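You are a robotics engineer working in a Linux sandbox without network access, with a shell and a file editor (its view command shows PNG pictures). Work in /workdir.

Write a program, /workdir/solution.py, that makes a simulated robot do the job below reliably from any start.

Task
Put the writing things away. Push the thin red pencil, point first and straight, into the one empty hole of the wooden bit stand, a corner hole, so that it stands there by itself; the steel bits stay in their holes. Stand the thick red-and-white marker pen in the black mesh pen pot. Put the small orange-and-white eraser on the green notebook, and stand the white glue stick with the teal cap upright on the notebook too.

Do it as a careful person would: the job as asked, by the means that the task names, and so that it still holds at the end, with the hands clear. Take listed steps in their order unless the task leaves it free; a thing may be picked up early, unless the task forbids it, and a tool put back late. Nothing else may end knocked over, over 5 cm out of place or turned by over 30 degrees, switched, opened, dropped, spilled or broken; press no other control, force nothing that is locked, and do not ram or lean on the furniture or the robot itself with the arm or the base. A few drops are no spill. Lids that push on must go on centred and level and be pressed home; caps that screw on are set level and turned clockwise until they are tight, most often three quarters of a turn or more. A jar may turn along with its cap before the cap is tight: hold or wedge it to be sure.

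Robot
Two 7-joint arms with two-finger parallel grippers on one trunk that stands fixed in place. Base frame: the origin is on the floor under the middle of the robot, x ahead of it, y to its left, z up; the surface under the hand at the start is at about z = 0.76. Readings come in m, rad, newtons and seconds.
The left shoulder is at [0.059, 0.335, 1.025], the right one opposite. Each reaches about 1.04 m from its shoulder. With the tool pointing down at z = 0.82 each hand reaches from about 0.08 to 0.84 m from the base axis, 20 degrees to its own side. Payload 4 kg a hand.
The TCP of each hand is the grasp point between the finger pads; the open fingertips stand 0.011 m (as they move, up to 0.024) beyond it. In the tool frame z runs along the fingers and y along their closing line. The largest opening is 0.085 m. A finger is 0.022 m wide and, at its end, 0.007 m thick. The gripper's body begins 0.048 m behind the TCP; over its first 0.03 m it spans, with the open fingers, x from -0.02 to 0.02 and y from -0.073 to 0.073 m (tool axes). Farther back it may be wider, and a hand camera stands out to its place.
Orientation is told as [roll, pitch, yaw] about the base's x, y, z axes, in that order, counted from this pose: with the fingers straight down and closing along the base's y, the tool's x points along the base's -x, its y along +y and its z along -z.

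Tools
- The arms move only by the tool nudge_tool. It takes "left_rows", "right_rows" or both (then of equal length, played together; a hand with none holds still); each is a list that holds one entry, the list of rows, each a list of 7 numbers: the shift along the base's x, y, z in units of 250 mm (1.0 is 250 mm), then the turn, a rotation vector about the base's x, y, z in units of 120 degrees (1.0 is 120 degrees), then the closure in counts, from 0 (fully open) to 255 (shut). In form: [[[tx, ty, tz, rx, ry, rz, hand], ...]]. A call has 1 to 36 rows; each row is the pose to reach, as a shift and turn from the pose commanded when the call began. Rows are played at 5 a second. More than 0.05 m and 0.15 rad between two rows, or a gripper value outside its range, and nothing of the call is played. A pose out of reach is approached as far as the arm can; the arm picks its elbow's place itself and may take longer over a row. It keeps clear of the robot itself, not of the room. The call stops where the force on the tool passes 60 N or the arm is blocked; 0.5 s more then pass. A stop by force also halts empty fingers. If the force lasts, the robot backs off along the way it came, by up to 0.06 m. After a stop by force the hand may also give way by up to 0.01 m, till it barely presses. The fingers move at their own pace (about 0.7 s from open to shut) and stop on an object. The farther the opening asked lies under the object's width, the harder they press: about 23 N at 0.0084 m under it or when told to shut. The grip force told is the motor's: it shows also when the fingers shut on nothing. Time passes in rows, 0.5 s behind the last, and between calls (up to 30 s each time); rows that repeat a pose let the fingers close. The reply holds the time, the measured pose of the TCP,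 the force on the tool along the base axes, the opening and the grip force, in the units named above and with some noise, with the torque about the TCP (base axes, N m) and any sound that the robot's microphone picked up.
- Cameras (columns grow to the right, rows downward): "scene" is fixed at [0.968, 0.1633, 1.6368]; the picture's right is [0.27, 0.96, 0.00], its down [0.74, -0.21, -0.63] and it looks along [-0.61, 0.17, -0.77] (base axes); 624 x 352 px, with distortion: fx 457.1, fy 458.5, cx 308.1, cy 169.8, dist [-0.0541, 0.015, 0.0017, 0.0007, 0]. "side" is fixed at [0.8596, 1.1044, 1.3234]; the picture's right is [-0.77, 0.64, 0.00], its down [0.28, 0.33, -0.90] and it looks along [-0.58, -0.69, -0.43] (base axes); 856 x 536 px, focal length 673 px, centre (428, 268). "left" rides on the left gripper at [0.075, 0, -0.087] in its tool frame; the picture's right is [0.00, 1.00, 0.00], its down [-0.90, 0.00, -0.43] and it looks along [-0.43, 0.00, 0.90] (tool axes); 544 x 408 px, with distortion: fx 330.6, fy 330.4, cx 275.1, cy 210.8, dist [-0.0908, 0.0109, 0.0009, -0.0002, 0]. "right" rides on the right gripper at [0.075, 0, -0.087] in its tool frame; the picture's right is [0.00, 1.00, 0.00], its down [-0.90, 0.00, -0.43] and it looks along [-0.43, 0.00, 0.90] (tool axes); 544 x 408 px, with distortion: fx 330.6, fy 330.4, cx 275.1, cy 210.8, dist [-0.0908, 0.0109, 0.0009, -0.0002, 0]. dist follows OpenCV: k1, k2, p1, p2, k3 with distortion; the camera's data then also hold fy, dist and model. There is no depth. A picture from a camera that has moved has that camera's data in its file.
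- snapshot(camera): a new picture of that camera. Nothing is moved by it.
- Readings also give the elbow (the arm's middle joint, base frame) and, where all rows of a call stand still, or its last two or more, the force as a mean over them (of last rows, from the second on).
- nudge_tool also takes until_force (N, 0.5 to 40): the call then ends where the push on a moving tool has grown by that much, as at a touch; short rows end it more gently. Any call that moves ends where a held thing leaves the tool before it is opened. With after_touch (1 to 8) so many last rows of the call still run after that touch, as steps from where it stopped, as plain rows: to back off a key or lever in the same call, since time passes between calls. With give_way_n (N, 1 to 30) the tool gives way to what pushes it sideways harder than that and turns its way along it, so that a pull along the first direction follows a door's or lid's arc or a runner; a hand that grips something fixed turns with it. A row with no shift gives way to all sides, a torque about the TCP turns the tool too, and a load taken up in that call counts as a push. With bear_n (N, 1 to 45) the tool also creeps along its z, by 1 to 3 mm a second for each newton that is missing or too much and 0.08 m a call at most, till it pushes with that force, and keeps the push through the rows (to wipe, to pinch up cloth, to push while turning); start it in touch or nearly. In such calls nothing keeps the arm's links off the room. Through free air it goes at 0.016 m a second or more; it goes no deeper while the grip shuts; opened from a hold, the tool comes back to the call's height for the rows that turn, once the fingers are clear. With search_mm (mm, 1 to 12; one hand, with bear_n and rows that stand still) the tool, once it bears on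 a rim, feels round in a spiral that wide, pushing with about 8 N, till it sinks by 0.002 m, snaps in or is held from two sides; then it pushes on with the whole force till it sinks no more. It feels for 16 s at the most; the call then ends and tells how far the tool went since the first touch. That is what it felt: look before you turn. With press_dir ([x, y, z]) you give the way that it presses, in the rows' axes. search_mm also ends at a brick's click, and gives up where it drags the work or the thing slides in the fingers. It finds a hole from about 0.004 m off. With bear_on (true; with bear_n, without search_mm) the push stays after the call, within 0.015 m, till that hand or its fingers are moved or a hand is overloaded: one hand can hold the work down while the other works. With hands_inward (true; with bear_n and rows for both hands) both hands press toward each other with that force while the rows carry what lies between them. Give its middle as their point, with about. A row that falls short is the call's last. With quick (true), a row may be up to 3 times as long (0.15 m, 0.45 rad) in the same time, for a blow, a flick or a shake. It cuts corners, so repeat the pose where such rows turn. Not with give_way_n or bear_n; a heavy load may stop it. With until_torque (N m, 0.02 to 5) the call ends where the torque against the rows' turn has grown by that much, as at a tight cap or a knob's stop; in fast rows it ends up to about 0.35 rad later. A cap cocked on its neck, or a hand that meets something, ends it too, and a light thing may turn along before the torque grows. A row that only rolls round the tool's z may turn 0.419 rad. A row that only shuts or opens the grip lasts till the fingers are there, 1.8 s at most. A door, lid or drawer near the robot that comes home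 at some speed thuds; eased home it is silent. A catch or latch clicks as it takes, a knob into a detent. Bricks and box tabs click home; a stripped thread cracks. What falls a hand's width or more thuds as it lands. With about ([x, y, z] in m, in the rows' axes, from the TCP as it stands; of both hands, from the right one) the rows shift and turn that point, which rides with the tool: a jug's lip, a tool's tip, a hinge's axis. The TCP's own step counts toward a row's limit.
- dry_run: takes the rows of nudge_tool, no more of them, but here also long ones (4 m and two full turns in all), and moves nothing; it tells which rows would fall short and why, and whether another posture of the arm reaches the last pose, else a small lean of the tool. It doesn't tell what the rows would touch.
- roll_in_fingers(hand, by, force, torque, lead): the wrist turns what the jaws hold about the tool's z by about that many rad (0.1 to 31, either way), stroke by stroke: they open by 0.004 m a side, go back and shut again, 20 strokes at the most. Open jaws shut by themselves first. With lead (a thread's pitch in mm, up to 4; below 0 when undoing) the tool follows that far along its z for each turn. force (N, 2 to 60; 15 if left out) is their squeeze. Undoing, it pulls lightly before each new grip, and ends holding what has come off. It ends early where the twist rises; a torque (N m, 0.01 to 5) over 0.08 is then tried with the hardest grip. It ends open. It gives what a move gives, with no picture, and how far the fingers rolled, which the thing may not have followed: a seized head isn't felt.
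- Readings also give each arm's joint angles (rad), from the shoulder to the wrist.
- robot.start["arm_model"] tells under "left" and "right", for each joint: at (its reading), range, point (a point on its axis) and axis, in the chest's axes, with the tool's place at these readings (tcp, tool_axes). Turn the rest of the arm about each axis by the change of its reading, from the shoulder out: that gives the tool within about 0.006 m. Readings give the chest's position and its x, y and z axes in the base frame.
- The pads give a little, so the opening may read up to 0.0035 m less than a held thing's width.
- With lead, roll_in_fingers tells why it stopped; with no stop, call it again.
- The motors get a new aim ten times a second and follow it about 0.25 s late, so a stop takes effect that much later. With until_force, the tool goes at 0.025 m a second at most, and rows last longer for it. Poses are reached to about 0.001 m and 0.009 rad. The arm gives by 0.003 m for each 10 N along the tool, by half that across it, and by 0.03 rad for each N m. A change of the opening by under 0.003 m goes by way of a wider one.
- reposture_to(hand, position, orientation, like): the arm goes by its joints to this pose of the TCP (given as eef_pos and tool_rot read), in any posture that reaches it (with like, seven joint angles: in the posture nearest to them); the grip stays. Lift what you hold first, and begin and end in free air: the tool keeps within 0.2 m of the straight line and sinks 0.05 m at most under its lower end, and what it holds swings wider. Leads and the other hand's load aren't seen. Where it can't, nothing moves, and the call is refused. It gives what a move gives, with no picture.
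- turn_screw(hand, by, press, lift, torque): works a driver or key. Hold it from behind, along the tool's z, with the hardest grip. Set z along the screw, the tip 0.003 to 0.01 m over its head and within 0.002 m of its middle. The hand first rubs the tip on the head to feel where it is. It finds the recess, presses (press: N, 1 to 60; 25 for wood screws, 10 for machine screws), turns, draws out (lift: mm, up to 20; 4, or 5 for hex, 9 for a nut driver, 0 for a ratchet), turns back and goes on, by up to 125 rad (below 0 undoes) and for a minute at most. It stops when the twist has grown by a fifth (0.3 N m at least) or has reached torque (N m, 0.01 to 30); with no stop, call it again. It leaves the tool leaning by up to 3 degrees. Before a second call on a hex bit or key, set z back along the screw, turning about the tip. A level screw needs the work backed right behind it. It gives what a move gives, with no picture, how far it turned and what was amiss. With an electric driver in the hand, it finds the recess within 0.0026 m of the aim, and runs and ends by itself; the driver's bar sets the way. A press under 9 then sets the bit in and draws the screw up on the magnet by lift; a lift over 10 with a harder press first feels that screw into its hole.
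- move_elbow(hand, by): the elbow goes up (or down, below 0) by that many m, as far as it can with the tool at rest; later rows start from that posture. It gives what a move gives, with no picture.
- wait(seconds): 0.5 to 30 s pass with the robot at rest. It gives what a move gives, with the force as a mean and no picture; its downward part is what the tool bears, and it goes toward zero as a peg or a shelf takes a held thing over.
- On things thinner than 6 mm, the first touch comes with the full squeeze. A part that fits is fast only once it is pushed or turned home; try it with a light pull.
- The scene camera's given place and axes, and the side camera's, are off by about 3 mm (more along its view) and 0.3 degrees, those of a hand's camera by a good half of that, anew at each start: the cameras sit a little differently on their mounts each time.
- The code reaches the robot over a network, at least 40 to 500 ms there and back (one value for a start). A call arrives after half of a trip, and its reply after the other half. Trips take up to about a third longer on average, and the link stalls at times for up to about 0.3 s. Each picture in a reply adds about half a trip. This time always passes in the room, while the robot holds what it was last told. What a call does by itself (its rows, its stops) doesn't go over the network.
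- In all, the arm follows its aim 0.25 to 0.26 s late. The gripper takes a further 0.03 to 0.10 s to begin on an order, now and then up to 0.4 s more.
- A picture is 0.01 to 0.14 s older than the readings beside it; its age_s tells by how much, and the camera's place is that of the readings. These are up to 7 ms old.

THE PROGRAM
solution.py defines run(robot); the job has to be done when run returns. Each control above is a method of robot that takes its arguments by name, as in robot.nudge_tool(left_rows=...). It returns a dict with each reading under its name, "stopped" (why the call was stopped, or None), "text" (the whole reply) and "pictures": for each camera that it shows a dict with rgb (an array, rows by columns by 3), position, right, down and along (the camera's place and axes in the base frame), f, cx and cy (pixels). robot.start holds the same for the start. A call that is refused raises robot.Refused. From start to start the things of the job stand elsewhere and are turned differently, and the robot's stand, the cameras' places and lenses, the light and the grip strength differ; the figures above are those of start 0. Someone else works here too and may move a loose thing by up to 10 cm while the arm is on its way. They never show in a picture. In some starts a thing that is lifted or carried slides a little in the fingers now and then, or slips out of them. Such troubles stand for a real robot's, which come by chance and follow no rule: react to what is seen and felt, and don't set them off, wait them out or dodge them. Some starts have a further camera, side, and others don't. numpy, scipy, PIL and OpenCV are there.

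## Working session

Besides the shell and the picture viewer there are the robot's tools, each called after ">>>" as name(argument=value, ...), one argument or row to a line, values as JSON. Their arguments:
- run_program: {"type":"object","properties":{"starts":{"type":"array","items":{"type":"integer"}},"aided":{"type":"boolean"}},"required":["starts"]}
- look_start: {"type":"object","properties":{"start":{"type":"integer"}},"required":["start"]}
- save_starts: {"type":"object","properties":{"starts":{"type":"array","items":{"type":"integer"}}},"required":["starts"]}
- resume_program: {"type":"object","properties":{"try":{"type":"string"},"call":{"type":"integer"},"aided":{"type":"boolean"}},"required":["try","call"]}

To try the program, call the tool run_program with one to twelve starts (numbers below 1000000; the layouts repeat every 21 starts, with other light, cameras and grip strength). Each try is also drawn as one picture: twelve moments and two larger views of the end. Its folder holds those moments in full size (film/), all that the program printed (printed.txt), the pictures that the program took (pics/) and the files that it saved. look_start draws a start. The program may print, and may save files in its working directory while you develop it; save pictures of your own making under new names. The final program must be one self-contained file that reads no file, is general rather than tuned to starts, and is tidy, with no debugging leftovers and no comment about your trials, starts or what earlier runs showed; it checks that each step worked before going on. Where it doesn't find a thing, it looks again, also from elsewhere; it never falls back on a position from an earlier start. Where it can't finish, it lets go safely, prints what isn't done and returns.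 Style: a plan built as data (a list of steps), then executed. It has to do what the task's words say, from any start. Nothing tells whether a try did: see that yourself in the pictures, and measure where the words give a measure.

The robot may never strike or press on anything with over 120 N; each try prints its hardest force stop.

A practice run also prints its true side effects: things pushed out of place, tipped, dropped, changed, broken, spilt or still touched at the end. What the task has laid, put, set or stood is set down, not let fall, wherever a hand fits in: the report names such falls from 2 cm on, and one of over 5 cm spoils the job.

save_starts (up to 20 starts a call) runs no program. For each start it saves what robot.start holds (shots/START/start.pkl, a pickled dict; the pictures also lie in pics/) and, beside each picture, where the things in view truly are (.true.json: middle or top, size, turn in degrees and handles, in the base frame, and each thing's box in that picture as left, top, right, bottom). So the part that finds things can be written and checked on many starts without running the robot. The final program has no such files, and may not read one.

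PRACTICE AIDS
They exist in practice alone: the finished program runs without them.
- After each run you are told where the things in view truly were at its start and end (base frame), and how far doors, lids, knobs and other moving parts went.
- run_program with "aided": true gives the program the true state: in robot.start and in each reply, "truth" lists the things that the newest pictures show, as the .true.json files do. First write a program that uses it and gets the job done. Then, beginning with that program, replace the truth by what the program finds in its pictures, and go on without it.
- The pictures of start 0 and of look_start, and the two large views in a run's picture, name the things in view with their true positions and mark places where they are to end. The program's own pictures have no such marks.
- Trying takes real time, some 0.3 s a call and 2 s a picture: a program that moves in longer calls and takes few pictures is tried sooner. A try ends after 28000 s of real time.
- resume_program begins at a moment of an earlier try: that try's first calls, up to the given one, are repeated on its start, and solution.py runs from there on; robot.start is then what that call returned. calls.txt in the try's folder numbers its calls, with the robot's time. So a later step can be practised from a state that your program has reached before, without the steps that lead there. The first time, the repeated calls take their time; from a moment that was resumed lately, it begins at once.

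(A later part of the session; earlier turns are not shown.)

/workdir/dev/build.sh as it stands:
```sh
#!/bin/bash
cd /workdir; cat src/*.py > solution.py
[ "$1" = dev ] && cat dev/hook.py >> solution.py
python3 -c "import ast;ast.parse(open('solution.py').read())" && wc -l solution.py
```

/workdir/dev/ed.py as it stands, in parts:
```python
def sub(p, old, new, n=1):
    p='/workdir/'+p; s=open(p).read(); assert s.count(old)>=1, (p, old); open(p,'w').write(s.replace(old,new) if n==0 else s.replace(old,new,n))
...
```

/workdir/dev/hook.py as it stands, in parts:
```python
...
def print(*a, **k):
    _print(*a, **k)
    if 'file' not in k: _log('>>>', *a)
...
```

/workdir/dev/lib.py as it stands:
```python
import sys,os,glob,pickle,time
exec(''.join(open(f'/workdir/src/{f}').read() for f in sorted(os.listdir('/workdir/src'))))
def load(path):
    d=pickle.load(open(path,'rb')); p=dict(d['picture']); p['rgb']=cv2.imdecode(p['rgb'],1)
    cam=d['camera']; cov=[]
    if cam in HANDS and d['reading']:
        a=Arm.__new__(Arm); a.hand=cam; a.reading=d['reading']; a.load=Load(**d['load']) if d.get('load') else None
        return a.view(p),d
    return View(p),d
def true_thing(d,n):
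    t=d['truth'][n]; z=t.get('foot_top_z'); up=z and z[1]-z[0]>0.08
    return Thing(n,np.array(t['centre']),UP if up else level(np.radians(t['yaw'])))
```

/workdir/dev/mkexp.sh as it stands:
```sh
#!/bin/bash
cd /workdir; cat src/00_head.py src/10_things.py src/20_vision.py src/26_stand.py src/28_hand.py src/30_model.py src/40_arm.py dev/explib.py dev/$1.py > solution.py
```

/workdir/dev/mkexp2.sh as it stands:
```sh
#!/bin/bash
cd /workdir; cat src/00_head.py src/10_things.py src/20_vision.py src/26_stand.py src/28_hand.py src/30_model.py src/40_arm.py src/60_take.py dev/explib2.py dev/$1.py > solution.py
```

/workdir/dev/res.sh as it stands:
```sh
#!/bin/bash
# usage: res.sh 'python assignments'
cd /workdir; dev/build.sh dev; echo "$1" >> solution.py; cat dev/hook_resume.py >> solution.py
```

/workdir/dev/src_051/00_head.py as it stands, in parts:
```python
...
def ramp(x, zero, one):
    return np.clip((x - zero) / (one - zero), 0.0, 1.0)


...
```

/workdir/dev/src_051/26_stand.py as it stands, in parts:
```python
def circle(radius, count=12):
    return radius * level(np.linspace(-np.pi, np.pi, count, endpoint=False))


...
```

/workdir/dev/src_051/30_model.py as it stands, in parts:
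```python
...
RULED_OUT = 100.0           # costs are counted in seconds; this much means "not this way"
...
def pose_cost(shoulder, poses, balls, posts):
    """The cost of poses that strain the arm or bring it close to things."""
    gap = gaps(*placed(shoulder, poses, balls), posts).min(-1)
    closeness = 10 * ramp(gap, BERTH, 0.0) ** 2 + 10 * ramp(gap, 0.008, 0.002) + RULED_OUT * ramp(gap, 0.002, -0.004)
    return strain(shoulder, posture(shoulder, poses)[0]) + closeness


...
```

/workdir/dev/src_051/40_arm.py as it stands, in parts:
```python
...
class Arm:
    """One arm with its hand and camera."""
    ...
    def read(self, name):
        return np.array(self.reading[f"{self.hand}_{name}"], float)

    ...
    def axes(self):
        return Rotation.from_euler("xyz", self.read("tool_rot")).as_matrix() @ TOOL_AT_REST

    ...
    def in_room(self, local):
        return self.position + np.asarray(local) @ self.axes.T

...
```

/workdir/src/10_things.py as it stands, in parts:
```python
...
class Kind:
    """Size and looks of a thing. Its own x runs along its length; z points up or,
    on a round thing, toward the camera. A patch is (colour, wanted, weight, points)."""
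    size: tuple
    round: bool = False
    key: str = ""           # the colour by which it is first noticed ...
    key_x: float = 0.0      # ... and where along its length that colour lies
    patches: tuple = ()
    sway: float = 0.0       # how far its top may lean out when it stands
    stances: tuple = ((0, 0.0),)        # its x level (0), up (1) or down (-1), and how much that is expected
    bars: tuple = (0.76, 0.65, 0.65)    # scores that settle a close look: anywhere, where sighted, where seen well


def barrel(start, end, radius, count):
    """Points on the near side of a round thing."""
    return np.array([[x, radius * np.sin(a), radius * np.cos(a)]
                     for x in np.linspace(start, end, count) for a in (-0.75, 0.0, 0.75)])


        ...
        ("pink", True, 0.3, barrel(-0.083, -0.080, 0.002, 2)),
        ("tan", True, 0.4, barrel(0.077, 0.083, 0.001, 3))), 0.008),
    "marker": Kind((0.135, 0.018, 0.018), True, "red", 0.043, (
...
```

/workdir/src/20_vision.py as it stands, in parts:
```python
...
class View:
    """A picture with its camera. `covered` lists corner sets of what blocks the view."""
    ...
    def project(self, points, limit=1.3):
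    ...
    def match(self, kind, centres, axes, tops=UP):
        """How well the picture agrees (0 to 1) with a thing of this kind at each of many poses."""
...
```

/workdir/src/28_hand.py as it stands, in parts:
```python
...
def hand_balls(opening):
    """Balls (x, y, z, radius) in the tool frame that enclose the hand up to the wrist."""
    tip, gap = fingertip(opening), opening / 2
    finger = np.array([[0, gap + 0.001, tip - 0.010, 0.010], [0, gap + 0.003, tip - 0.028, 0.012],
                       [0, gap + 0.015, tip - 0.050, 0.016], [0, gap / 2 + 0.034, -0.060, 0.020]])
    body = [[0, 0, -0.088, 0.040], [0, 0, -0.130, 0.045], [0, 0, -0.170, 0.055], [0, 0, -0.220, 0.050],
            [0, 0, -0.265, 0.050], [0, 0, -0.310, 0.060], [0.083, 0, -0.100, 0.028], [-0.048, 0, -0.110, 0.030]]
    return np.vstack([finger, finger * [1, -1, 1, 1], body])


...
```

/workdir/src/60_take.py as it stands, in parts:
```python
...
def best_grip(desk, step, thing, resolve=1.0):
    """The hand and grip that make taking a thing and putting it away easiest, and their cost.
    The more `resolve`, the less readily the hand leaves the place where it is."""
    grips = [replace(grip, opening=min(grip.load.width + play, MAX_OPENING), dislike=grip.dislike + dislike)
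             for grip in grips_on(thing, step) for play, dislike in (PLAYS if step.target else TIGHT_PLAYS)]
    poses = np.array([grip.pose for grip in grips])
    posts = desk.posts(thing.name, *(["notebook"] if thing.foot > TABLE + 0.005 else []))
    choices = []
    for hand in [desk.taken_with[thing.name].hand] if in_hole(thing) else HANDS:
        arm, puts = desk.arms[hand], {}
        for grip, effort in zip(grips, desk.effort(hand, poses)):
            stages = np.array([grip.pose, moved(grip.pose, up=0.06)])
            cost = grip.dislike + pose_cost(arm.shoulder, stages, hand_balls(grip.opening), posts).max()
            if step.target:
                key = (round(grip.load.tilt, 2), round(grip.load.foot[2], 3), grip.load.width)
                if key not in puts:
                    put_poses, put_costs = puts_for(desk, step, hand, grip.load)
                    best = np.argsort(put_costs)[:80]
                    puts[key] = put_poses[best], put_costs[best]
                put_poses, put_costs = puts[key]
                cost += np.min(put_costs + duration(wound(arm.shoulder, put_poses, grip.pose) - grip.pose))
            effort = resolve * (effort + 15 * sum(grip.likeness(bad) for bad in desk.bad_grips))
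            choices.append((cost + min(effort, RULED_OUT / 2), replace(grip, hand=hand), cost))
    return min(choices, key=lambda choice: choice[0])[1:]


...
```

```bash
cd /workdir && grep -v "best_grip" runs/057_start230/log.txt | cut -c1-150 | awk 'NR>8' | sed 's/ f\[[^]]*\]//' | grep -v "snap\|best_route" | head -90
```

```text
#2 t130.3 nudge l n11 p[0.4282 -0.1922 1.0078] y-75 t12 w0.0852 q[0.2 1.0 -0.2 1.3 0.5]
    see pot 0.63 [0.444 -0.240] up err [-2 2 0]
    see eraser 0.97 [0.716 0.020] EDGE err [-3 -13 0] 1.2
#8 t135.0 nudge l n11 p[0.6295 0.0553 0.9136] y-21 t26 w0.0385 q[0.5 1.6 -0.4 0.6 0.2]
    see eraser 1.00 [0.716 0.033] EDGE err [-3 0 0] 0.2
    see stand 0.88 [0.599 -0.061] err [-2 4 0] -1.1
#11 t137.9 nudge l n7 p[0.7137 0.0334 0.8187] y-22 t17 w0.0385 q[0.4 1.1 -0.4 0.8 0.2]
    see eraser 0.93 [0.719 0.033] EDGE err [0 -0 0] -0.3
>>>   the eraser lies on its edge
#14 t144.2 nudge l n24 p[0.2287 0.7796 1.0547] y-60 t0 w0.0385 q[0.5 1.3 -0.2 1.4 2.4]
#16 t149.7 nudge r n22 p[0.6637 -0.1020 0.8580] y67 t51 w0.0764 q[-0.5 1.6 -1.0 0.5 2.1]
    see eraser 1.00 [0.718 0.034] EDGE err [-1 1 0] -1.6
#19 t153.4 nudge r n11 p[0.7108 0.0176 0.8208] y67 t45 w0.0764 q[-0.1 1.3 -1.1 0.6 1.8]
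      TRUTH pencil [0.626 -0.025 0.856] -> [0.536 -0.008 0.770] yaw 100.0->13.0 tilt 102 z [0.762, 0.777]
    see eraser 1.00 [0.718 0.032] EDGE err [-1 -1 0] -1.3
#22 t158.2 nudge r n15 p[0.6314 0.0706 0.9119] y-23 t26 w0.0385 q[1.1 1.0 -0.6 1.2 -0.8]
      TRUTH pencil [0.536 -0.008 0.770] -> [0.536 -0.007 0.764] yaw 13.0->12.0 tilt 90 z [0.76, 0.768]
    see eraser 0.98 [0.719 0.033] EDGE err [0 0 0] -0.1
    see stand 0.95 [0.600 -0.064] err [-1 1 0] -0.6
#25 t161.1 nudge r n7 p[0.7171 0.0344 0.8176] y-22 t17 w0.0385 q[0.9 0.6 -0.7 1.3 -0.8]
    see eraser 0.99 [0.718 0.033] EDGE err [-1 -0 0] 0.1
#27 t163.6 nudge r n7 uf p[0.7164 0.0328 0.7896] y-22 t17 w0.0381 q[1.0 0.7 -0.7 1.2 -0.7]
#28 t164.8 nudge r n1 p[0.7161 0.0332 0.7897] y-22 t17 w0.0117 q[1.0 0.7 -0.7 1.2 -0.7]
#29 t166.3 nudge r n4 p[0.7161 0.0336 0.8290] y-22 t17 w0.0117 q[1.0 0.6 -0.7 1.3 -0.7]
#31 t171.1 nudge r n17 p[0.7147 0.0298 0.8251] y68 t17 w0.0117 q[0.5 0.8 -0.7 1.2 1.0]
#32 t174.9 nudge r n20 uf p[0.7169 0.0302 0.7896] y68 t17 w0.0117 q[0.5 0.8 -0.7 1.1 1.1] STOP stopped in row 16 (right hand): the fo
    see eraser 1.00 [0.717 0.032] EDGE err [-2 -1 -0] 89.9
#33 t176.1 nudge r n1 p[0.7169 0.0302 0.7895] y68 t17 w0.0317 q[0.5 0.8 -0.7 1.1 1.1]
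#34 t177.6 nudge r n4 p[0.7166 0.0301 0.8201] y68 t17 w0.0317 q[0.5 0.8 -0.7 1.2 1.0]
    lay_anew LAID ANEW cpu 0.5
#36 t181.9 nudge r n16 p[0.6013 0.0794 0.8847] y-22 t40 w0.076 q[1.3 1.2 -0.6 0.9 -0.9]
    see eraser 1.00 [0.717 0.033] EDGE err [-1 0 0] 0.1
    see stand 0.92 [0.600 -0.065] err [-1 -0 0] 0.2
#39 t184.9 nudge r n7 p[0.7015 0.0381 0.8179] y-22 t45 w0.076 q[1.3 1.1 -0.7 0.8 -0.9]
    see eraser 1.00 [0.717 0.034] EDGE err [-1 1 0] 1.2
#41 t187.7 nudge r n9 uf p[0.7005 0.0412 0.7837] y-21 t45 w0.076 q[1.2 1.1 -0.7 0.7 -0.9]
#42 t189.4 nudge r n1 p[0.7005 0.0412 0.7839] y-21 t45 w0.0621 q[1.2 1.1 -0.7 0.7 -0.9]
#43 t190.9 nudge r n4 p[0.7015 0.0407 0.8237] y-21 t45 w0.0621 q[1.3 1.1 -0.7 0.8 -0.8]
#44 t195.4 nudge r n17 p[0.3704 -0.1500 1.1539] y-21 t0 w0.0621 q[1.6 1.4 -0.3 1.7 -0.5]
#45 t200.2 repos r n0 p[0.3707 -0.1501 1.1538] y-21 t0 w0.0621 q[-0.0 1.4 -0.0 1.6 -0.9]
#47 t205.2 nudge r n19 p[0.7283 -0.1707 0.9604] y-128 t-45 w0.0621 q[0.1 1.4 -1.0 0.8 -1.5]
      TRUTH eraser [0.718 0.033 0.771] -> [0.738 -0.158 0.938] yaw 68.0->-38.0 tilt 5 z [0.931, 0.945]
    see notebook 0.99 [0.844 -0.091] err [-5 -0 0] 0.2
#50 t208.5 nudge r n8 p[0.8144 -0.0458 0.8272] y-130 t-45 w0.0621 q[0.0 1.1 -1.1 0.6 -1.6]
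#51 t211.2 nudge r n15 uf p[0.8183 -0.0463 0.8025] y-130 t-45 w0.0621 q[0.0 1.1 -1.1 0.5 -1.6] STOP stopped in row 10 (right hand): th
    see eraser 1.00 [0.827 -0.036] err [89 122 -153] -1.9
#52 t212.2 nudge r n1 p[0.8184 -0.0464 0.8026] y-130 t-45 w0.0827 q[0.0 1.1 -1.1 0.5 -1.6]
#53 t213.9 nudge r n5 p[0.7813 -0.0901 0.8881] y-130 t-45 w0.0827 q[0.0 1.3 -1.1 0.6 -1.6]
      TRUTH eraser [0.738 -0.158 0.938] -> [0.829 -0.034 0.779] yaw -38.0->-40.0 tilt 0 z [0.773, 0.785]
    see eraser 1.00 [0.828 -0.035] err [-1 -1 -0] -3.3
#56 t218.4 nudge r n14 p[0.6923 -0.1846 0.9003] y-38 t-2 w0.0827 q[0.2 0.8 -0.2 1.4 -0.8]
#57 t221.9 nudge r n14 p[0.7638 -0.1028 0.9163] y47 t26 w0.0827 q[-0.3 1.0 -0.0 0.9 0.6]
    see eraser 0.99 [0.827 -0.034] err [-2 -0 -0] 1.2
    see notebook 0.94 [0.842 -0.092] err [-7 -1 0] -0.7
#60 t224.7 nudge r n6 p[0.8265 -0.0365 0.8199] y51 t34 w0.0827 q[-0.4 0.8 -0.0 0.7 0.7]
    see eraser 1.00 [0.827 -0.035] err [-2 -1 -0] 0.2
#64 t227.9 nudge r n6 p[0.7472 -0.1283 0.8903] y50 t40 w0.0827 q[-0.6 1.4 -0.1 0.4 0.9]
    see eraser 1.00 [0.827 -0.035] err [-2 -1 -0] -0.7
    see notebook 0.92 [0.841 -0.091] err [-8 0 0] 1.2
#67 t230.9 nudge r n6 p[0.8243 -0.0373 0.8231] y50 t34 w0.0827 q[-0.4 0.8 -0.1 0.7 0.7]
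    see eraser 1.00 [0.828 -0.035] err [-1 -1 -0] 1.9
#69 t233.7 nudge r n7 uf p[0.8263 -0.0362 0.7963] y52 t34 w0.0827 q[-0.4 0.8 -0.1 0.7 0.8]
#70 t235.5 nudge r n1 p[0.8270 -0.0361 0.7979] y52 t35 w0.0627 q[-0.4 0.8 -0.1 0.7 0.8]
#71 t236.9 nudge r n4 p[0.8278 -0.0376 0.8360] y52 t34 w0.0627 q[-0.4 0.8 -0.1 0.8 0.8]
#73 t239.5 nudge r n7 p[0.7308 -0.1022 0.9867] y36 t35 w0.0627 q[-0.3 1.3 -0.1 0.6 0.5]
      TRUTH eraser [0.829 -0.034 0.779] -> [0.734 -0.100 0.967] yaw -40.0->-55.0 tilt 1 z [0.961, 0.973]
    see notebook 0.91 [0.843 -0.092] err [-6 -1 0] 1.7
#76 t243.4 nudge r n7 p[0.8233 -0.0378 0.8265] y36 t34 w0.0 q[-0.2 1.0 -0.1 0.5 0.4] STOP stopped in row 7 (right hand): the held thing
>>>   the eraser slipped out of the fingers
#77 t244.7 nudge r n1 p[0.8234 -0.0379 0.8269] y36 t34 w0.0298 q[-0.2 1.0 -0.1 0.5 0.4]
#78 t246.3 nudge r n5 p[0.8222 -0.0376 0.8980] y36 t34 w0.0298 q[-0.2 0.9 -0.1 0.7 0.4]
      TRUTH eraser [0.734 -0.100 0.967] -> [0.822 -0.037 0.779] yaw -55.0->-54.0 tilt 0 z [0.773, 0.785]
    see eraser 0.87 [0.818 -0.032] err [-4 5 -0] 0.0
#81 t248.9 nudge r n5 p[0.7439 -0.0869 0.9140] y36 t26 w0.0851 q[-0.2 1.1 -0.0 0.7 0.4]
    see eraser 1.00 [0.821 -0.036] err [-1 1 -0] 0.9
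    see notebook 0.96 [0.842 -0.092] err [-7 -1 0] -1.6
#84 t251.7 nudge r n6 p[0.8216 -0.0370 0.8222] y37 t34 w0.0851 q[-0.2 1.0 -0.1 0.5 0.4]
    see eraser 1.00 [0.821 -0.036] err [-1 1 -0] 0.4
#88 t255.0 nudge r n6 p[0.7443 -0.0929 0.9176] y37 t26 w0.0851 q[-0.2 1.1 -0.0 0.8 0.4]
    see eraser 1.00 [0.821 -0.036] err [-1 1 -0] -0.2
    see notebook 0.96 [0.844 -0.092] err [-5 -1 0] -2.0
#91 t258.1 nudge r n6 p[0.8213 -0.0366 0.8215] y36 t34 w0.0851 q[-0.2 1.0 -0.0 0.5 0.4]
    see eraser 1.00 [0.822 -0.037] err [0 0 -0] -0.8
#93 t260.8 nudge r n7 uf p[0.8180 -0.0395 0.7951] y35 t34 w0.0851 q[-0.2 1.0 -0.1 0.5 0.4]
#94 t262.6 nudge r n1 p[0.8180 -0.0396 0.7955] y35 t34 w0.0621 q[-0.2 1.0 -0.1 0.5 0.4]
#95 t264.0 nudge r n4 p[0.8178 -0.0390 0.8354] y35 t34 w0.0621 q[-0.2 1.0 -0.0 0.5 0.4]
#97 t266.6 nudge r n7 p[0.7304 -0.0968 0.9820] y33 t34 w0.0618 q[-0.2 1.3 -0.1 0.6 0.3]
      TRUTH eraser [0.822 -0.037 0.779] -> [0.735 -0.094 0.963] yaw -54.0->-57.0 tilt 1 z [0.957, 0.969]
    see notebook 0.91 [0.845 -0.090] err [-4 1 0] 0.6
#100 t269.5 nudge r n7 p[0.8261 -0.0381 0.8255] y36 t34 w0.0618 q[-0.2 1.0 -0.0 0.5 0.4]
```

```bash
cd /workdir && awk '/lies on its edge/{c++} c>=1' runs/057_start230/log.txt | grep "best_\|^#" | head -14 | cut -c1-110; python - <<'E'
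import re,glob,collections
R=[];G=[]
for f in sorted(glob.glob('/workdir/runs/0[45]*/log.txt')):
    if int(f.split('/')[-2][:3])<43: continue
    L=open(f).read().splitlines()
    for i,l in enumerate(L):
        m=re.match(r'\s+best_route to (\[.*\]) cost ([\d.]+)',l)
        if m and i+1<len(L) and 'nudge' in L[i+1]: R.append((float(m[2]),f.split('/')[-2],L[i+1].split()[0]))
        m=re.match(r'\s+best_grip (\w+) (\[.*\]) w[\d.]+ cost ([\d.]+)',l)
        if m and i+1<len(L) and ' uf ' in L[i+1]: G.append((float(m[3]),f.split('/')[-2],L[i+1].split()[0]))
import numpy as np
for n,X in(('routes',R),('grips',G)):
    c=np.array([x[0] for x in X]); print(n,len(c),np.histogram(c,[0,10,15,20,30,40,50,70,100,999])[0]); print([x for x in sorted(X)[::-1] if x[0]>30][:26])
E
```

```text
    best_grip right [0.71 0.02 0.78 1.18 0.79] w0.062 cost 87.6 cpu 0.0
    best_route to [0.23 0.78 1.05 -1.05 0.00] cost 6.1 cpu 0.3
#14 t144.2 nudge l n24 p[0.2287 0.7796 1.0547] y-60 t0 w0.0385 f[0.1 0.0 0.6] q[0.5 1.3 -0.2 1.4 2.4]
    best_route to [0.66 -0.10 0.86 1.18 0.90] cost 5.5 cpu 0.3
#16 t149.7 nudge r n22 p[0.6637 -0.1020 0.8580] y67 t51 w0.0764 f[-0.3 0.5 0.0] q[-0.5 1.6 -1.0 0.5 2.1]
#17 snap right
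    best_grip right [0.71 0.02 0.78 1.16 0.79] w0.062 cost 69.2 cpu 0.0
    best_route to [0.71 0.02 0.82 1.16 0.79] cost 2.2 cpu 0.3
#19 t153.4 nudge r n11 p[0.7108 0.0176 0.8208] y67 t45 w0.0764 f[0.2 0.0 0.4] q[-0.1 1.3 -1.1 0.6 1.8]
#20 snap right
    best_grip right [0.71 0.02 0.78 1.16 0.79] w0.062 cost 100.9 cpu 0.0
    best_grip right [0.72 0.03 0.79 -0.41 0.30] w0.012 cost 2.5 cpu 0.0
    best_route to [0.63 0.07 0.91 -0.41 0.45] cost 3.2 cpu 0.3
#22 t158.2 nudge r n15 p[0.6314 0.0706 0.9119] y-23 t26 w0.0385 f[-0.3 0.9 -0.2] q[1.1 1.0 -0.6 1.2 -0.8]
routes 2366 [2347   13    2    1    2    0    0    0    1]
[(117.4, '057_start230', '#44'), (39.4, '045_start178', '#114'), (30.5, '053_start216', '#250')]
grips 399 [347  22   7  10   6   1   5   1   0]
[(86.2, '053_start222', '#119'), (59.8, '044_start170', '#101'), (58.5, '049_start185', '#81'), (57.5, '053_start208', '#26'), (55.1, '051_start206', '#35'), (51.1, '051_start206', '#43'), (42.8, '055_start215', '#29'), (39.9, '044_start170', '#69'), (37.9, '044_start170', '#47'), (37.8, '053_start216', '#91'), (37.1, '057_start230', '#41'), (35.7, '051_start206', '#195'), (32.6, '044_start170', '#38')]
```

```bash
cd /workdir && (time python dev/offline.py grip > /tmp/off_before.txt) 2>&1 | grep real; python - <<'E'
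import sys; sys.path.insert(0,'dev')
from ed import sub
sub('src/10_things.py','barrel(0.077, 0.083, 0.001, 3))), 0.008),','barrel(0.077, 0.083, 0.001, 3))), 0.02),')
sub('src/10_things.py','# how far its top may lean out when it stands','# the further room that it needs when it stands, as it may lean or tip')
p='src/60_take.py'
sub(p,'''            cost = grip.dislike + pose_cost(arm.shoulder, stages, hand_balls(grip.opening), posts).max()
            if step.target:
''','''            risk = pose_cost(arm.shoulder, stages, hand_balls(grip.opening), posts).max()
            cost = grip.dislike + risk
            if step.target:
                cost += RULED_OUT * ramp(risk, 20, 40)      # rather lay it elsewhere first
''')
E
python dev/offline.py grip > /tmp/off_after.txt; wc -l /tmp/off_after.txt; python - <<'E'
a=open('/tmp/off_before.txt').read().splitlines(); b=open('/tmp/off_after.txt').read().splitlines()
for x,y in zip(a,b):
    X,Y=x.split('|')[1:],y.split('|')[1:]
    if any(p.split()[:2]!=q.split()[:2] or abs(float(p.split()[2])-float(q.split()[2]))>2 for p,q in zip(X,Y)): print(x.split()[0],X,Y)
print(max(float(q.split()[2]) for y in b for q in y.split('|')[1:]))
E
```

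```text
real	2m38.134s
80 /tmp/off_after.txt
0 [' l t45 8 ', ' r t45 9 ', ' l t0 4 ', ' l t0 4'] [' l t45 8 ', ' l t45 5 ', ' l t0 4 ', ' l t0 4']
1 [' l t45 9 ', ' l t35 8 ', ' l t17 8 ', ' l t0 4'] [' l t45 9 ', ' l t45 5 ', ' l t17 8 ', ' l t0 4']
2 [' l t45 8 ', ' l t45 4 ', ' l t17 7 ', ' l t20 5'] [' l t45 8 ', ' l t35 9 ', ' l t17 7 ', ' l t20 5']
3 [' l t45 11 ', ' l t45 6 ', ' l t49 8 ', ' r t40 6'] [' l t45 11 ', ' r t26 16 ', ' l t49 9 ', ' r t40 6']
4 [' l t45 8 ', ' l t45 5 ', ' l t34 10 ', ' r t40 8'] [' l t45 8 ', ' l t35 12 ', ' l t34 10 ', ' r t40 8']
5 [' l t45 7 ', ' l t45 9 ', ' l t17 5 ', ' l t0 4'] [' l t45 7 ', ' l t45 5 ', ' l t17 5 ', ' l t0 4']
7 [' l t45 8 ', ' l t45 3 ', ' l t49 6 ', ' l t20 7'] [' l t45 8 ', ' l t45 7 ', ' l t49 6 ', ' l t20 7']
8 [' l t45 8 ', ' l t45 5 ', ' l t34 8 ', ' l t40 5'] [' l t45 8 ', ' l t35 11 ', ' l t34 8 ', ' l t40 6']
9 [' l t45 8 ', ' l t45 3 ', ' l t17 7 ', ' l t20 5'] [' l t45 8 ', ' l t45 7 ', ' l t17 7 ', ' l t20 5']
10 [' l t45 5 ', ' r t45 3 ', ' l t17 8 ', ' r t20 5'] [' l t45 5 ', ' l t45 5 ', ' l t17 8 ', ' r t20 5']
13 [' l t45 9 ', ' l t45 5 ', ' l t49 8 ', ' l t20 4'] [' l t45 9 ', ' l t35 11 ', ' l t49 8 ', ' l t20 4']
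14 [' l t45 12 ', ' r t26 14 ', ' l t34 6 ', ' l t40 5'] [' l t45 12 ', ' l t26 18 ', ' l t34 6 ', ' l t40 5']
15 [' l t45 12 ', ' r t26 14 ', ' l t34 6 ', ' l t40 5'] [' l t45 12 ', ' l t35 17 ', ' l t34 6 ', ' l t40 5']
16 [' l t45 8 ', ' l t45 5 ', ' l t34 7 ', ' l t40 6'] [' l t45 8 ', ' l t35 10 ', ' l t34 7 ', ' l t40 6']
17 [' l t45 8 ', ' r t45 9 ', ' l t0 4 ', ' l t20 5'] [' l t45 8 ', ' l t45 6 ', ' l t0 4 ', ' l t20 5']
18 [' l t45 4 ', ' r t45 5 ', ' l t17 5 ', ' r t20 5'] [' l t45 4 ', ' l t45 7 ', ' l t17 5 ', ' r t20 5']
19 [' l t45 9 ', ' l t45 18 ', ' l t34 6 ', ' r t40 7'] [' l t45 9 ', ' l t35 20 ', ' l t34 6 ', ' r t40 7']
20 [' l t45 9 ', ' l t45 5 ', ' r t34 6 ', ' r t20 5'] [' l t45 9 ', ' l t35 11 ', ' r t34 6 ', ' r t20 4']
21 [' l t45 8 ', ' r t45 9 ', ' l t0 4 ', ' l t0 4'] [' l t45 8 ', ' l t45 5 ', ' l t0 4 ', ' l t0 4']
22 [' l t45 8 ', ' l t35 9 ', ' l t17 8 ', ' l t0 4'] [' l t45 8 ', ' l t45 5 ', ' l t17 8 ', ' l t0 4']
23 [' l t45 8 ', ' l t45 4 ', ' l t17 7 ', ' r t54 7'] [' l t45 8 ', ' l t35 9 ', ' l t17 7 ', ' l t20 5']
24 [' l t45 12 ', ' l t45 4 ', ' l t49 9 ', ' r t40 6'] [' l t45 12 ', ' l t35 10 ', ' l t49 10 ', ' r t40 6']
25 [' l t45 8 ', ' l t45 4 ', ' l t34 10 ', ' r t40 8'] [' l t45 8 ', ' l t35 9 ', ' l t34 10 ', ' r t40 8']
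26 [' l t45 7 ', ' l t45 6 ', ' l t17 5 ', ' l t0 4'] [' l t45 7 ', ' l t35 9 ', ' l t17 5 ', ' l t0 4']
27 [' l t45 7 ', ' l t45 8 ', ' l t17 5 ', ' l t0 3'] [' l t45 7 ', ' l t45 5 ', ' l t17 5 ', ' l t0 3']
28 [' l t45 8 ', ' l t45 3 ', ' l t49 6 ', ' l t20 6'] [' l t45 8 ', ' l t45 7 ', ' l t49 6 ', ' l t20 6']
29 [' l t45 8 ', ' l t45 5 ', ' l t34 8 ', ' l t40 5'] [' l t45 8 ', ' l t35 11 ', ' l t34 8 ', ' l t40 5']
30 [' l t45 8 ', ' l t45 6 ', ' l t34 6 ', ' l t20 5'] [' l t45 8 ', ' l t35 14 ', ' l t34 6 ', ' l t20 5']
31 [' l t45 5 ', ' r t45 4 ', ' l t17 8 ', ' r t20 5'] [' l t45 5 ', ' l t45 5 ', ' l t17 8 ', ' r t20 5']
34 [' l t45 9 ', ' l t45 5 ', ' l t49 9 ', ' l t20 4'] [' l t45 9 ', ' l t35 11 ', ' l t49 9 ', ' l t20 4']
35 [' l t45 12 ', ' r t26 14 ', ' l t34 6 ', ' l t40 5'] [' l t45 12 ', ' l t26 19 ', ' l t34 6 ', ' l t40 5']
37 [' l t45 9 ', ' l t45 7 ', ' l t34 7 ', ' l t40 6'] [' l t45 9 ', ' r t26 19 ', ' l t34 7 ', ' l t40 6']
38 [' l t45 8 ', ' r t45 10 ', ' l t0 4 ', ' l t20 5'] [' l t45 8 ', ' l t45 6 ', ' l t0 4 ', ' l t20 5']
39 [' l t45 4 ', ' r t45 4 ', ' l t17 5 ', ' r t20 5'] [' l t45 4 ', ' r t45 8 ', ' l t17 5 ', ' r t20 5']
40 [' l t45 8 ', ' l t45 11 ', ' l t34 7 ', ' l t20 6'] [' l t45 8 ', ' l t35 15 ', ' l t34 7 ', ' l t20 6']
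41 [' l t45 9 ', ' l t45 5 ', ' r t34 6 ', ' r t20 5'] [' l t45 9 ', ' l t35 10 ', ' r t34 6 ', ' r t20 5']
43 [' l t45 9 ', ' l t35 8 ', ' l t49 8 ', ' l t0 4'] [' l t45 9 ', ' l t45 5 ', ' l t49 8 ', ' l t0 4']
44 [' l t45 8 ', ' l t35 9 ', ' l t17 7 ', ' l t20 5'] [' l t45 8 ', ' l t35 70 ', ' l t17 7 ', ' l t20 5']
45 [' l t45 11 ', ' l t35 11 ', ' l t49 8 ', ' r t40 6'] [' l t45 11 ', ' r t26 31 ', ' l t49 8 ', ' r t40 6']
46 [' l t45 8 ', ' l t45 4 ', ' l t34 7 ', ' r t40 8'] [' l t45 8 ', ' l t35 9 ', ' l t34 7 ', ' r t40 8']
47 [' l t45 7 ', ' l t35 9 ', ' l t17 5 ', ' l t0 5'] [' l t45 7 ', ' l t45 5 ', ' l t17 5 ', ' l t0 5']
48 [' l t45 7 ', ' l t35 9 ', ' l t17 5 ', ' l t0 3'] [' l t45 7 ', ' l t45 5 ', ' l t17 5 ', ' l t0 3']
49 [' l t45 8 ', ' l t45 4 ', ' l t49 6 ', ' r t54 7'] [' l t45 8 ', ' l t35 9 ', ' l t49 6 ', ' r t54 7']
50 [' l t45 8 ', ' l t45 6 ', ' l t34 8 ', ' l t40 5'] [' l t45 8 ', ' l t35 16 ', ' l t34 8 ', ' l t40 5']
51 [' l t45 8 ', ' l t45 5 ', ' l t17 7 ', ' l t20 5'] [' l t45 8 ', ' l t35 11 ', ' l t17 7 ', ' l t20 5']
52 [' l t45 5 ', ' r t45 4 ', ' l t17 8 ', ' r t20 5'] [' l t45 5 ', ' l t45 5 ', ' l t17 8 ', ' r t20 5']
55 [' l t45 9 ', ' l t45 5 ', ' l t49 7 ', ' l t20 4'] [' l t45 9 ', ' l t35 10 ', ' l t49 7 ', ' l t20 4']
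56 [' l t45 12 ', ' r t26 14 ', ' l t34 6 ', ' l t40 5'] [' l t45 12 ', ' l t26 19 ', ' l t34 6 ', ' l t40 5']
58 [' l t45 8 ', ' l t45 4 ', ' l t34 7 ', ' l t40 6'] [' l t45 8 ', ' l t35 10 ', ' l t34 7 ', ' l t40 6']
59 [' l t45 8 ', ' r t45 9 ', ' l t0 5 ', ' l t20 5'] [' l t45 8 ', ' l t45 6 ', ' l t0 5 ', ' l t20 5']
900060 [' l t45 7 ', ' r t45 7 ', ' l t0 4 ', ' l t0 4'] [' l t45 7 ', ' l t45 5 ', ' l t0 4 ', ' l t0 4']
900061 [' l t45 9 ', ' l t35 8 ', ' l t49 8 ', ' l t0 4'] [' l t45 9 ', ' l t45 5 ', ' l t49 8 ', ' l t0 4']
900062 [' l t45 8 ', ' l t45 5 ', ' l t17 7 ', ' l t20 5'] [' l t45 8 ', ' l t35 11 ', ' l t17 7 ', ' l t20 5']
900063 [' l t45 11 ', ' l t45 5 ', ' l t49 8 ', ' r t40 6'] [' l t45 11 ', ' l t35 10 ', ' l t49 9 ', ' r t40 6']
900064 [' l t45 8 ', ' l t45 5 ', ' l t34 10 ', ' r t40 8'] [' l t45 8 ', ' l t35 11 ', ' l t34 10 ', ' r t40 8']
900065 [' l t45 8 ', ' l t35 9 ', ' l t17 5 ', ' l t0 4'] [' l t45 8 ', ' l t45 5 ', ' l t17 5 ', ' l t0 4']
900066 [' l t45 7 ', ' l t45 9 ', ' l t0 5 ', ' l t0 3'] [' l t45 7 ', ' l t45 5 ', ' l t0 5 ', ' l t0 3']
900067 [' l t45 8 ', ' l t45 4 ', ' l t49 6 ', ' l t20 7'] [' l t45 8 ', ' l t35 11 ', ' l t49 6 ', ' l t20 7']
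900068 [' l t45 8 ', ' l t45 4 ', ' l t34 8 ', ' l t40 5'] [' l t45 8 ', ' l t35 10 ', ' l t34 8 ', ' l t40 5']
900069 [' l t45 8 ', ' l t45 3 ', ' l t17 7 ', ' l t20 5'] [' l t45 8 ', ' l t45 6 ', ' l t17 7 ', ' l t20 5']
900076 [' l t45 10 ', ' l t45 7 ', ' l t34 6 ', ' l t40 6'] [' l t45 10 ', ' r t26 20 ', ' l t34 6 ', ' l t40 6']
900078 [' l t45 4 ', ' r t45 5 ', ' l t17 5 ', ' r t20 5'] [' l t45 4 ', ' l t45 10 ', ' l t17 5 ', ' r t20 5']
70.0
```

```bash
cd /workdir && python - <<'E'
import sys; sys.path.insert(0,'dev')
from ed import sub
sub('src/10_things.py','barrel(0.077, 0.083, 0.001, 3))), 0.02),','barrel(0.077, 0.083, 0.001, 3))), 0.008),')
sub('src/10_things.py','# the further room that it needs when it stands, as it may lean or tip','# how far its top may lean out when it stands')
E
python - <<'E'
import sys; sys.path.insert(0,'dev')
from lib import *
# draw the hand's balls on a start picture of the side camera
st=pickle.load(open('shots/0/start.pkl','rb')); out=[]
for s in (0,3,10,14):
    st=pickle.load(open(f'shots/{s}/start.pkl','rb'))
    for cam in ('side',):
        if cam not in st['pictures']: continue
        v=View(st['pictures'][cam]); im=cv2.resize(v.rgb[...,::-1],None,fx=3,fy=3,interpolation=cv2.INTER_CUBIC)
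        class R: start=st
        a=Arm(R,'left')
        for b in hand_balls(0.085):
            p=a.in_room(b[:3]); c=v.project(p)*3+1; r=b[3]*v.focal[0]/((p-v.eye)@v.axes[2])*3
            cv2.circle(im,tuple(c.round().astype(int).tolist()),int(r),(0,255,255),1)
        c=(v.project(a.in_room([0,0,-0.07]))*3).astype(int); im=cv2.copyMakeBorder(im,300,300,300,300,0)
        out.append(im[c[1]+300-230:c[1]+300+230,c[0]+300-220:c[0]+300+220])
cv2.imwrite('view/a.png',np.hstack(out[:3])); print(len(out))
E
```

```text
4
```

View /workdir/view/a.png

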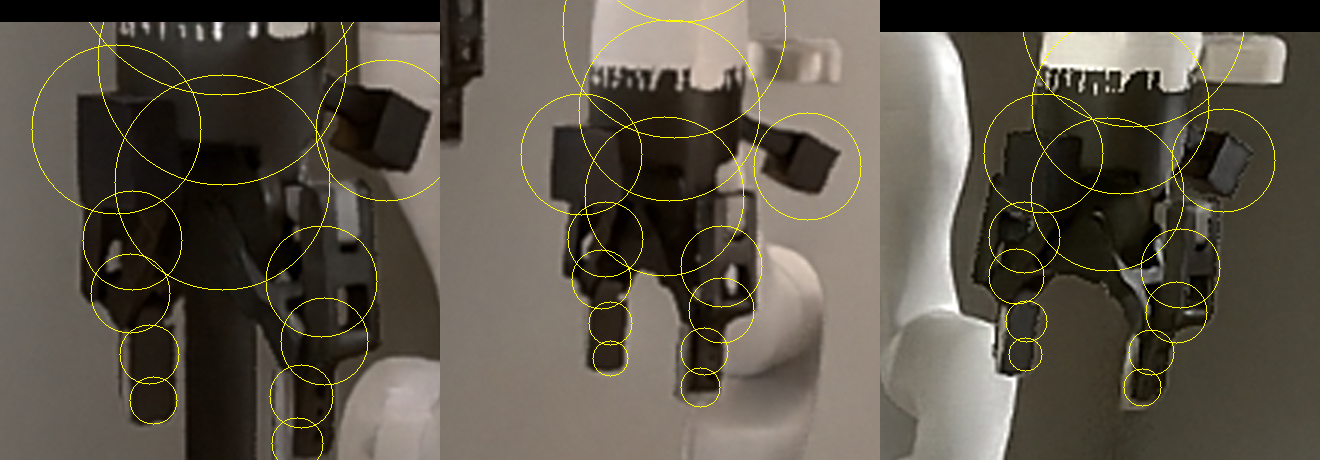

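```bash
cd /workdir && python - <<'E'
import sys; sys.path.insert(0,'dev')
from ed import sub
sub('src/28_hand.py','''[0, gap / 2 + 0.034, -0.060, 0.020]])''','''[0, gap / 2 + 0.034, -0.060, 0.020],
                       [0, gap / 7 + 0.055, -0.066 - gap / 2, 0.014]])''')
E
python dev/offline.py grip > /tmp/off_after.txt; python - <<'E'
a=open('/tmp/off_before.txt').read().splitlines(); b=open('/tmp/off_after.txt').read().splitlines()
for x,y in zip(a,b):
    X,Y=x.split('|')[1:],y.split('|')[1:]
    d=[(i,p,q) for i,(p,q) in enumerate(zip(X,Y)) if p.split()[:2]!=q.split()[:2] or abs(float(p.split()[2])-float(q.split()[2]))>2]
    if d: print(x.split()[0],d)
print(max(float(q.split()[2]) for y in b for q in y.split('|')[1:]))
E
dev/res.sh '_FALLEN=["eraser"]; _HAND="left"; _STEPS=["eraser"]; _PENCIL=(0.626,-0.023); _FIRST={"eraser":([0.706,0.245,0.766],24)}'
```

```text
0 [(1, ' r t45 9 ', ' l t45 5 ')]
1 [(1, ' l t35 8 ', ' l t45 5 ')]
2 [(1, ' l t45 4 ', ' l t45 8 ')]
3 [(1, ' l t45 6 ', ' r t26 15 ')]
4 [(1, ' l t45 5 ', ' r t26 13 ')]
5 [(1, ' l t45 9 ', ' l t45 5 ')]
8 [(1, ' l t45 5 ', ' r t26 12 ')]
9 [(1, ' l t45 3 ', ' l t45 6 ')]
10 [(1, ' r t45 3 ', ' l t45 5 ')]
13 [(1, ' l t45 5 ', ' l t35 10 ')]
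16 [(1, ' l t45 5 ', ' l t35 10 ')]
17 [(1, ' r t45 9 ', ' l t45 6 ')]
18 [(1, ' r t45 5 ', ' l t45 7 ')]
19 [(1, ' l t45 18 ', ' l t35 20 ')]
20 [(1, ' l t45 5 ', ' r t26 13 ')]
21 [(1, ' r t45 9 ', ' l t45 5 ')]
22 [(1, ' l t35 9 ', ' l t45 5 ')]
23 [(1, ' l t45 4 ', ' l t45 7 ')]
24 [(1, ' l t45 4 ', ' l t45 7 ')]
25 [(1, ' l t45 4 ', ' l t45 8 ')]
26 [(1, ' l t45 6 ', ' l t35 8 ')]
27 [(1, ' l t45 8 ', ' l t45 5 ')]
29 [(1, ' l t45 5 ', ' l t35 10 ')]
30 [(1, ' l t45 6 ', ' l t35 11 ')]
31 [(1, ' r t45 4 ', ' l t45 5 ')]
34 [(1, ' l t45 5 ', ' l t35 9 ')]
37 [(1, ' l t45 7 ', ' r t26 16 ')]
38 [(1, ' r t45 10 ', ' l t45 6 ')]
39 [(1, ' r t45 4 ', ' r t45 7 ')]
40 [(1, ' l t45 11 ', ' l t35 14 ')]
41 [(1, ' l t45 5 ', ' l t35 10 ')]
43 [(1, ' l t35 8 ', ' l t45 5 ')]
44 [(1, ' l t35 9 ', ' r t26 17 ')]
45 [(1, ' l t35 11 ', ' r t26 26 ')]
46 [(1, ' l t45 4 ', ' l t35 9 ')]
47 [(1, ' l t35 9 ', ' l t45 5 ')]
48 [(1, ' l t35 9 ', ' l t45 5 ')]
49 [(1, ' l t45 4 ', ' l t45 7 ')]
50 [(1, ' l t45 6 ', ' r t26 13 ')]
51 [(1, ' l t45 5 ', ' r t26 12 ')]
52 [(1, ' r t45 4 ', ' l t45 5 ')]
55 [(1, ' l t45 5 ', ' l t35 9 ')]
58 [(1, ' l t45 4 ', ' l t45 7 ')]
59 [(1, ' r t45 9 ', ' l t45 6 ')]
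900060 [(1, ' r t45 7 ', ' l t45 5 ')]
900061 [(1, ' l t35 8 ', ' l t45 5 ')]
900062 [(1, ' l t45 5 ', ' r t26 12 ')]
900063 [(1, ' l t45 5 ', ' l t35 9 ')]
900064 [(1, ' l t45 5 ', ' l t35 10 ')]
900065 [(1, ' l t35 9 ', ' l t45 5 ')]
900066 [(1, ' l t45 9 ', ' l t45 5 ')]
900068 [(1, ' l t45 4 ', ' l t35 10 ')]
900076 [(1, ' l t45 7 ', ' r t26 14 ')]
900078 [(1, ' r t45 5 ', ' r t35 9 ')]
26.0
2040 solution.py
```

>>> resume_program(
  try="056_start230",
  call=87,
  aided=true,
)

```text
start 230: the program ran to its end; ended at 233 s after 80 calls; force stops 0; side effects: none; picture: runs/058_start230/film.png
truly, at the start (base frame, m): pencil middle [0.509, -0.014, 0.764], turned -135.0 degrees; stand hole for the size eight star bit top [0.626, -0.021, 0.77], turned -135.0 degrees; marker pen middle [0.651, 0.127, 0.769], turned -135.0 degrees; pen pot middle [0.445, -0.242, 0.809], turned 59.0 degrees; eraser middle [0.706, 0.245, 0.766], turned 24.0 degrees; notebook middle [0.849, -0.091, 0.766], turned -130.0 degrees; glue stick middle [0.513, -0.059, 0.808], turned -147.0 degrees; small cross bit middle [0.558, -0.088, 0.783], turned -45.0 degrees; narrow flat bit middle [0.576, -0.107, 0.783], turned -45.0 degrees; size twenty star bit middle [0.575, -0.071, 0.783], turned -45.0 degrees; four millimetre hex bit middle [0.593, -0.09, 0.783], turned -45.0 degrees; size fifteen star bit middle [0.592, -0.054, 0.783], turned -45.0 degrees; three millimetre hex bit middle [0.61, -0.073, 0.783], turned -45.0 degrees; right cross screw middle [0.594, -0.295, 0.777], turned -129.0 degrees; left slotted screw middle [0.579, -0.313, 0.777], turned -129.0 degrees; right slotted screw middle [0.564, -0.332, 0.777], turned -129.0 degrees
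truly, at the end (base frame, m): pencil middle [0.626, -0.025, 0.856], turned 100.0 degrees; stand hole for the size eight star bit top [0.626, -0.022, 0.77], turned -135.0 degrees; marker pen middle [0.454, -0.25, 0.828], turned -62.0 degrees; pen pot middle [0.446, -0.242, 0.809], turned 60.0 degrees; eraser middle [0.806, -0.059, 0.779], turned -131.0 degrees; notebook middle [0.849, -0.091, 0.766], turned -130.0 degrees; glue stick middle [0.513, -0.059, 0.808], turned -147.0 degrees; right lamp switch middle [0.571, -1.018, 1.124], turned to 9.0 degrees (shut -9.0, open 9.0); ring light switch middle [0.61, -0.978, 1.124], turned to 9.0 degrees (shut -9.0, open 9.0)
truly, parts that move: right lamp switch turns from -9 (shut) to 9 (open) degrees: 9 at the start, 9 to 9 on the way, 9 at the end; ring light switch turns from -9 (shut) to 9 (open) degrees: 9 at the start, 9 to 9 on the way, 9 at the end
['arm_model', 'chest axes', 'chest position', 'pictures', 'stopped', 'text', 'time_s', 'truth']
  the eraser lies on its edge
```

```bash
cd /workdir && python - <<'E'
import re,glob,collections,numpy as np
C=collections.defaultdict(list)
for f in sorted(glob.glob('/workdir/runs/0[45]*/log.txt')):
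    if int(f.split('/')[-2][:3])<46: continue
    L=open(f).read().splitlines()
    for i,l in enumerate(L):
        m=re.match(r'\s+best_grip (\w+) \[(.*)\] w0.018 cost ([\d.]+)',l)
        if m and i+1<len(L) and ' uf ' in L[i+1]:
            C[m[1],m[2].split()[-1]].append(float(m[3])); break
for k,v in sorted(C.items()): print(k,len(v),np.percentile(v,[10,50,90,100]).round())
E
grep -h "find_in_hole" runs/056*/log.txt | awk '$2>0.8' | cut -c1-70 | head -14
```

```text
('left', '0.45') 5 [13. 14. 15. 15.]
('left', '0.60') 1 [9. 9. 9. 9.]
('left', '0.61') 3 [ 9.  9. 10. 10.]
('left', '0.79') 39 [ 4.  5. 11. 24.]
('right', '0.79') 5 [4. 4. 5. 6.]
    find_in_hole 0.95 lean [0.019 -0.046] err [-1 1 -2] cpu 0.0
    find_in_hole 0.99 lean [0.015 -0.042] err [-1 1 -1] cpu 0.0
    find_in_hole 0.93 lean [0.057 0.004] err [-2 4 -1] cpu 0.0
    find_in_hole 0.98 lean [-0.023 0.012] err [-1 1 1] cpu 0.0
    find_in_hole 0.96 lean [0.065 0.042] err [4 -2 1] cpu 0.0
    find_in_hole 0.98 lean [0.008 -0.046] err [-1 -0 -1] cpu 0.0
    find_in_hole 1.00 lean [-0.046 0.046] err [-1 -1 2] cpu 0.0
    find_in_hole 0.97 lean [-0.038 0.088] err [-1 2 1] cpu 0.0
    find_in_hole 0.98 lean [0.031 -0.020] err [-1 2 0] cpu 0.0
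    find_in_hole 0.98 lean [0.050 -0.001] err [-1 -1 0] cpu 0.0
    find_in_hole 0.98 lean [0.049 -0.054] err [-2 1 -2] cpu 0.0
    find_in_hole 0.81 lean [0.045 -0.096] err [-2 -1 -2] cpu 0.0
    find_in_hole 1.00 lean [-0.008 -0.031] err [-1 1 1] cpu 0.0
    find_in_hole 1.00 lean [-0.039 0.008] err [1 0 -2] cpu 0.0
```

```bash
cd /workdir && python - <<'E'
import sys; sys.path.insert(0,'dev')
from ed import sub
sub('src/28_hand.py','[0, gap / 7 + 0.055, -0.066 - gap / 2, 0.014]','[0, gap / 4 + 0.049, -0.066 - gap / 2, 0.012]')
E
python dev/offline.py grip $(seq 0 41) > /tmp/off_after.txt; python - <<'E'
a=open('/tmp/off_before.txt').read().splitlines(); b=open('/tmp/off_after.txt').read().splitlines()
for x,y in zip(a,b):
    X,Y=x.split('|')[1:],y.split('|')[1:]
    d=[(i,p,q) for i,(p,q) in enumerate(zip(X,Y)) if p.split()[:2]!=q.split()[:2] or abs(float(p.split()[2])-float(q.split()[2]))>2]
    if d: print(x.split()[0],d)
print(max(float(q.split()[2]) for y in b for q in y.split('|')[1:]))
E
rm -rf dev/src_058; cp -r src dev/src_058; dev/build.sh dev
```

```text
0 [(1, ' r t45 9 ', ' l t45 5 ')]
1 [(1, ' l t35 8 ', ' l t45 5 ')]
5 [(1, ' l t45 9 ', ' l t45 5 ')]
17 [(1, ' r t45 9 ', ' l t45 6 ')]
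18 [(1, ' r t45 5 ', ' l t45 7 ')]
21 [(1, ' r t45 9 ', ' l t45 5 ')]
22 [(1, ' l t35 9 ', ' l t45 5 ')]
27 [(1, ' l t45 8 ', ' l t45 5 ')]
31 [(1, ' r t45 4 ', ' l t45 5 ')]
32 [(1, ' l t45 7 ', ' l t35 9 ')]
34 [(1, ' l t45 5 ', ' l t35 7 ')]
38 [(1, ' r t45 10 ', ' l t45 6 ')]
18.0
2040 solution.py
```

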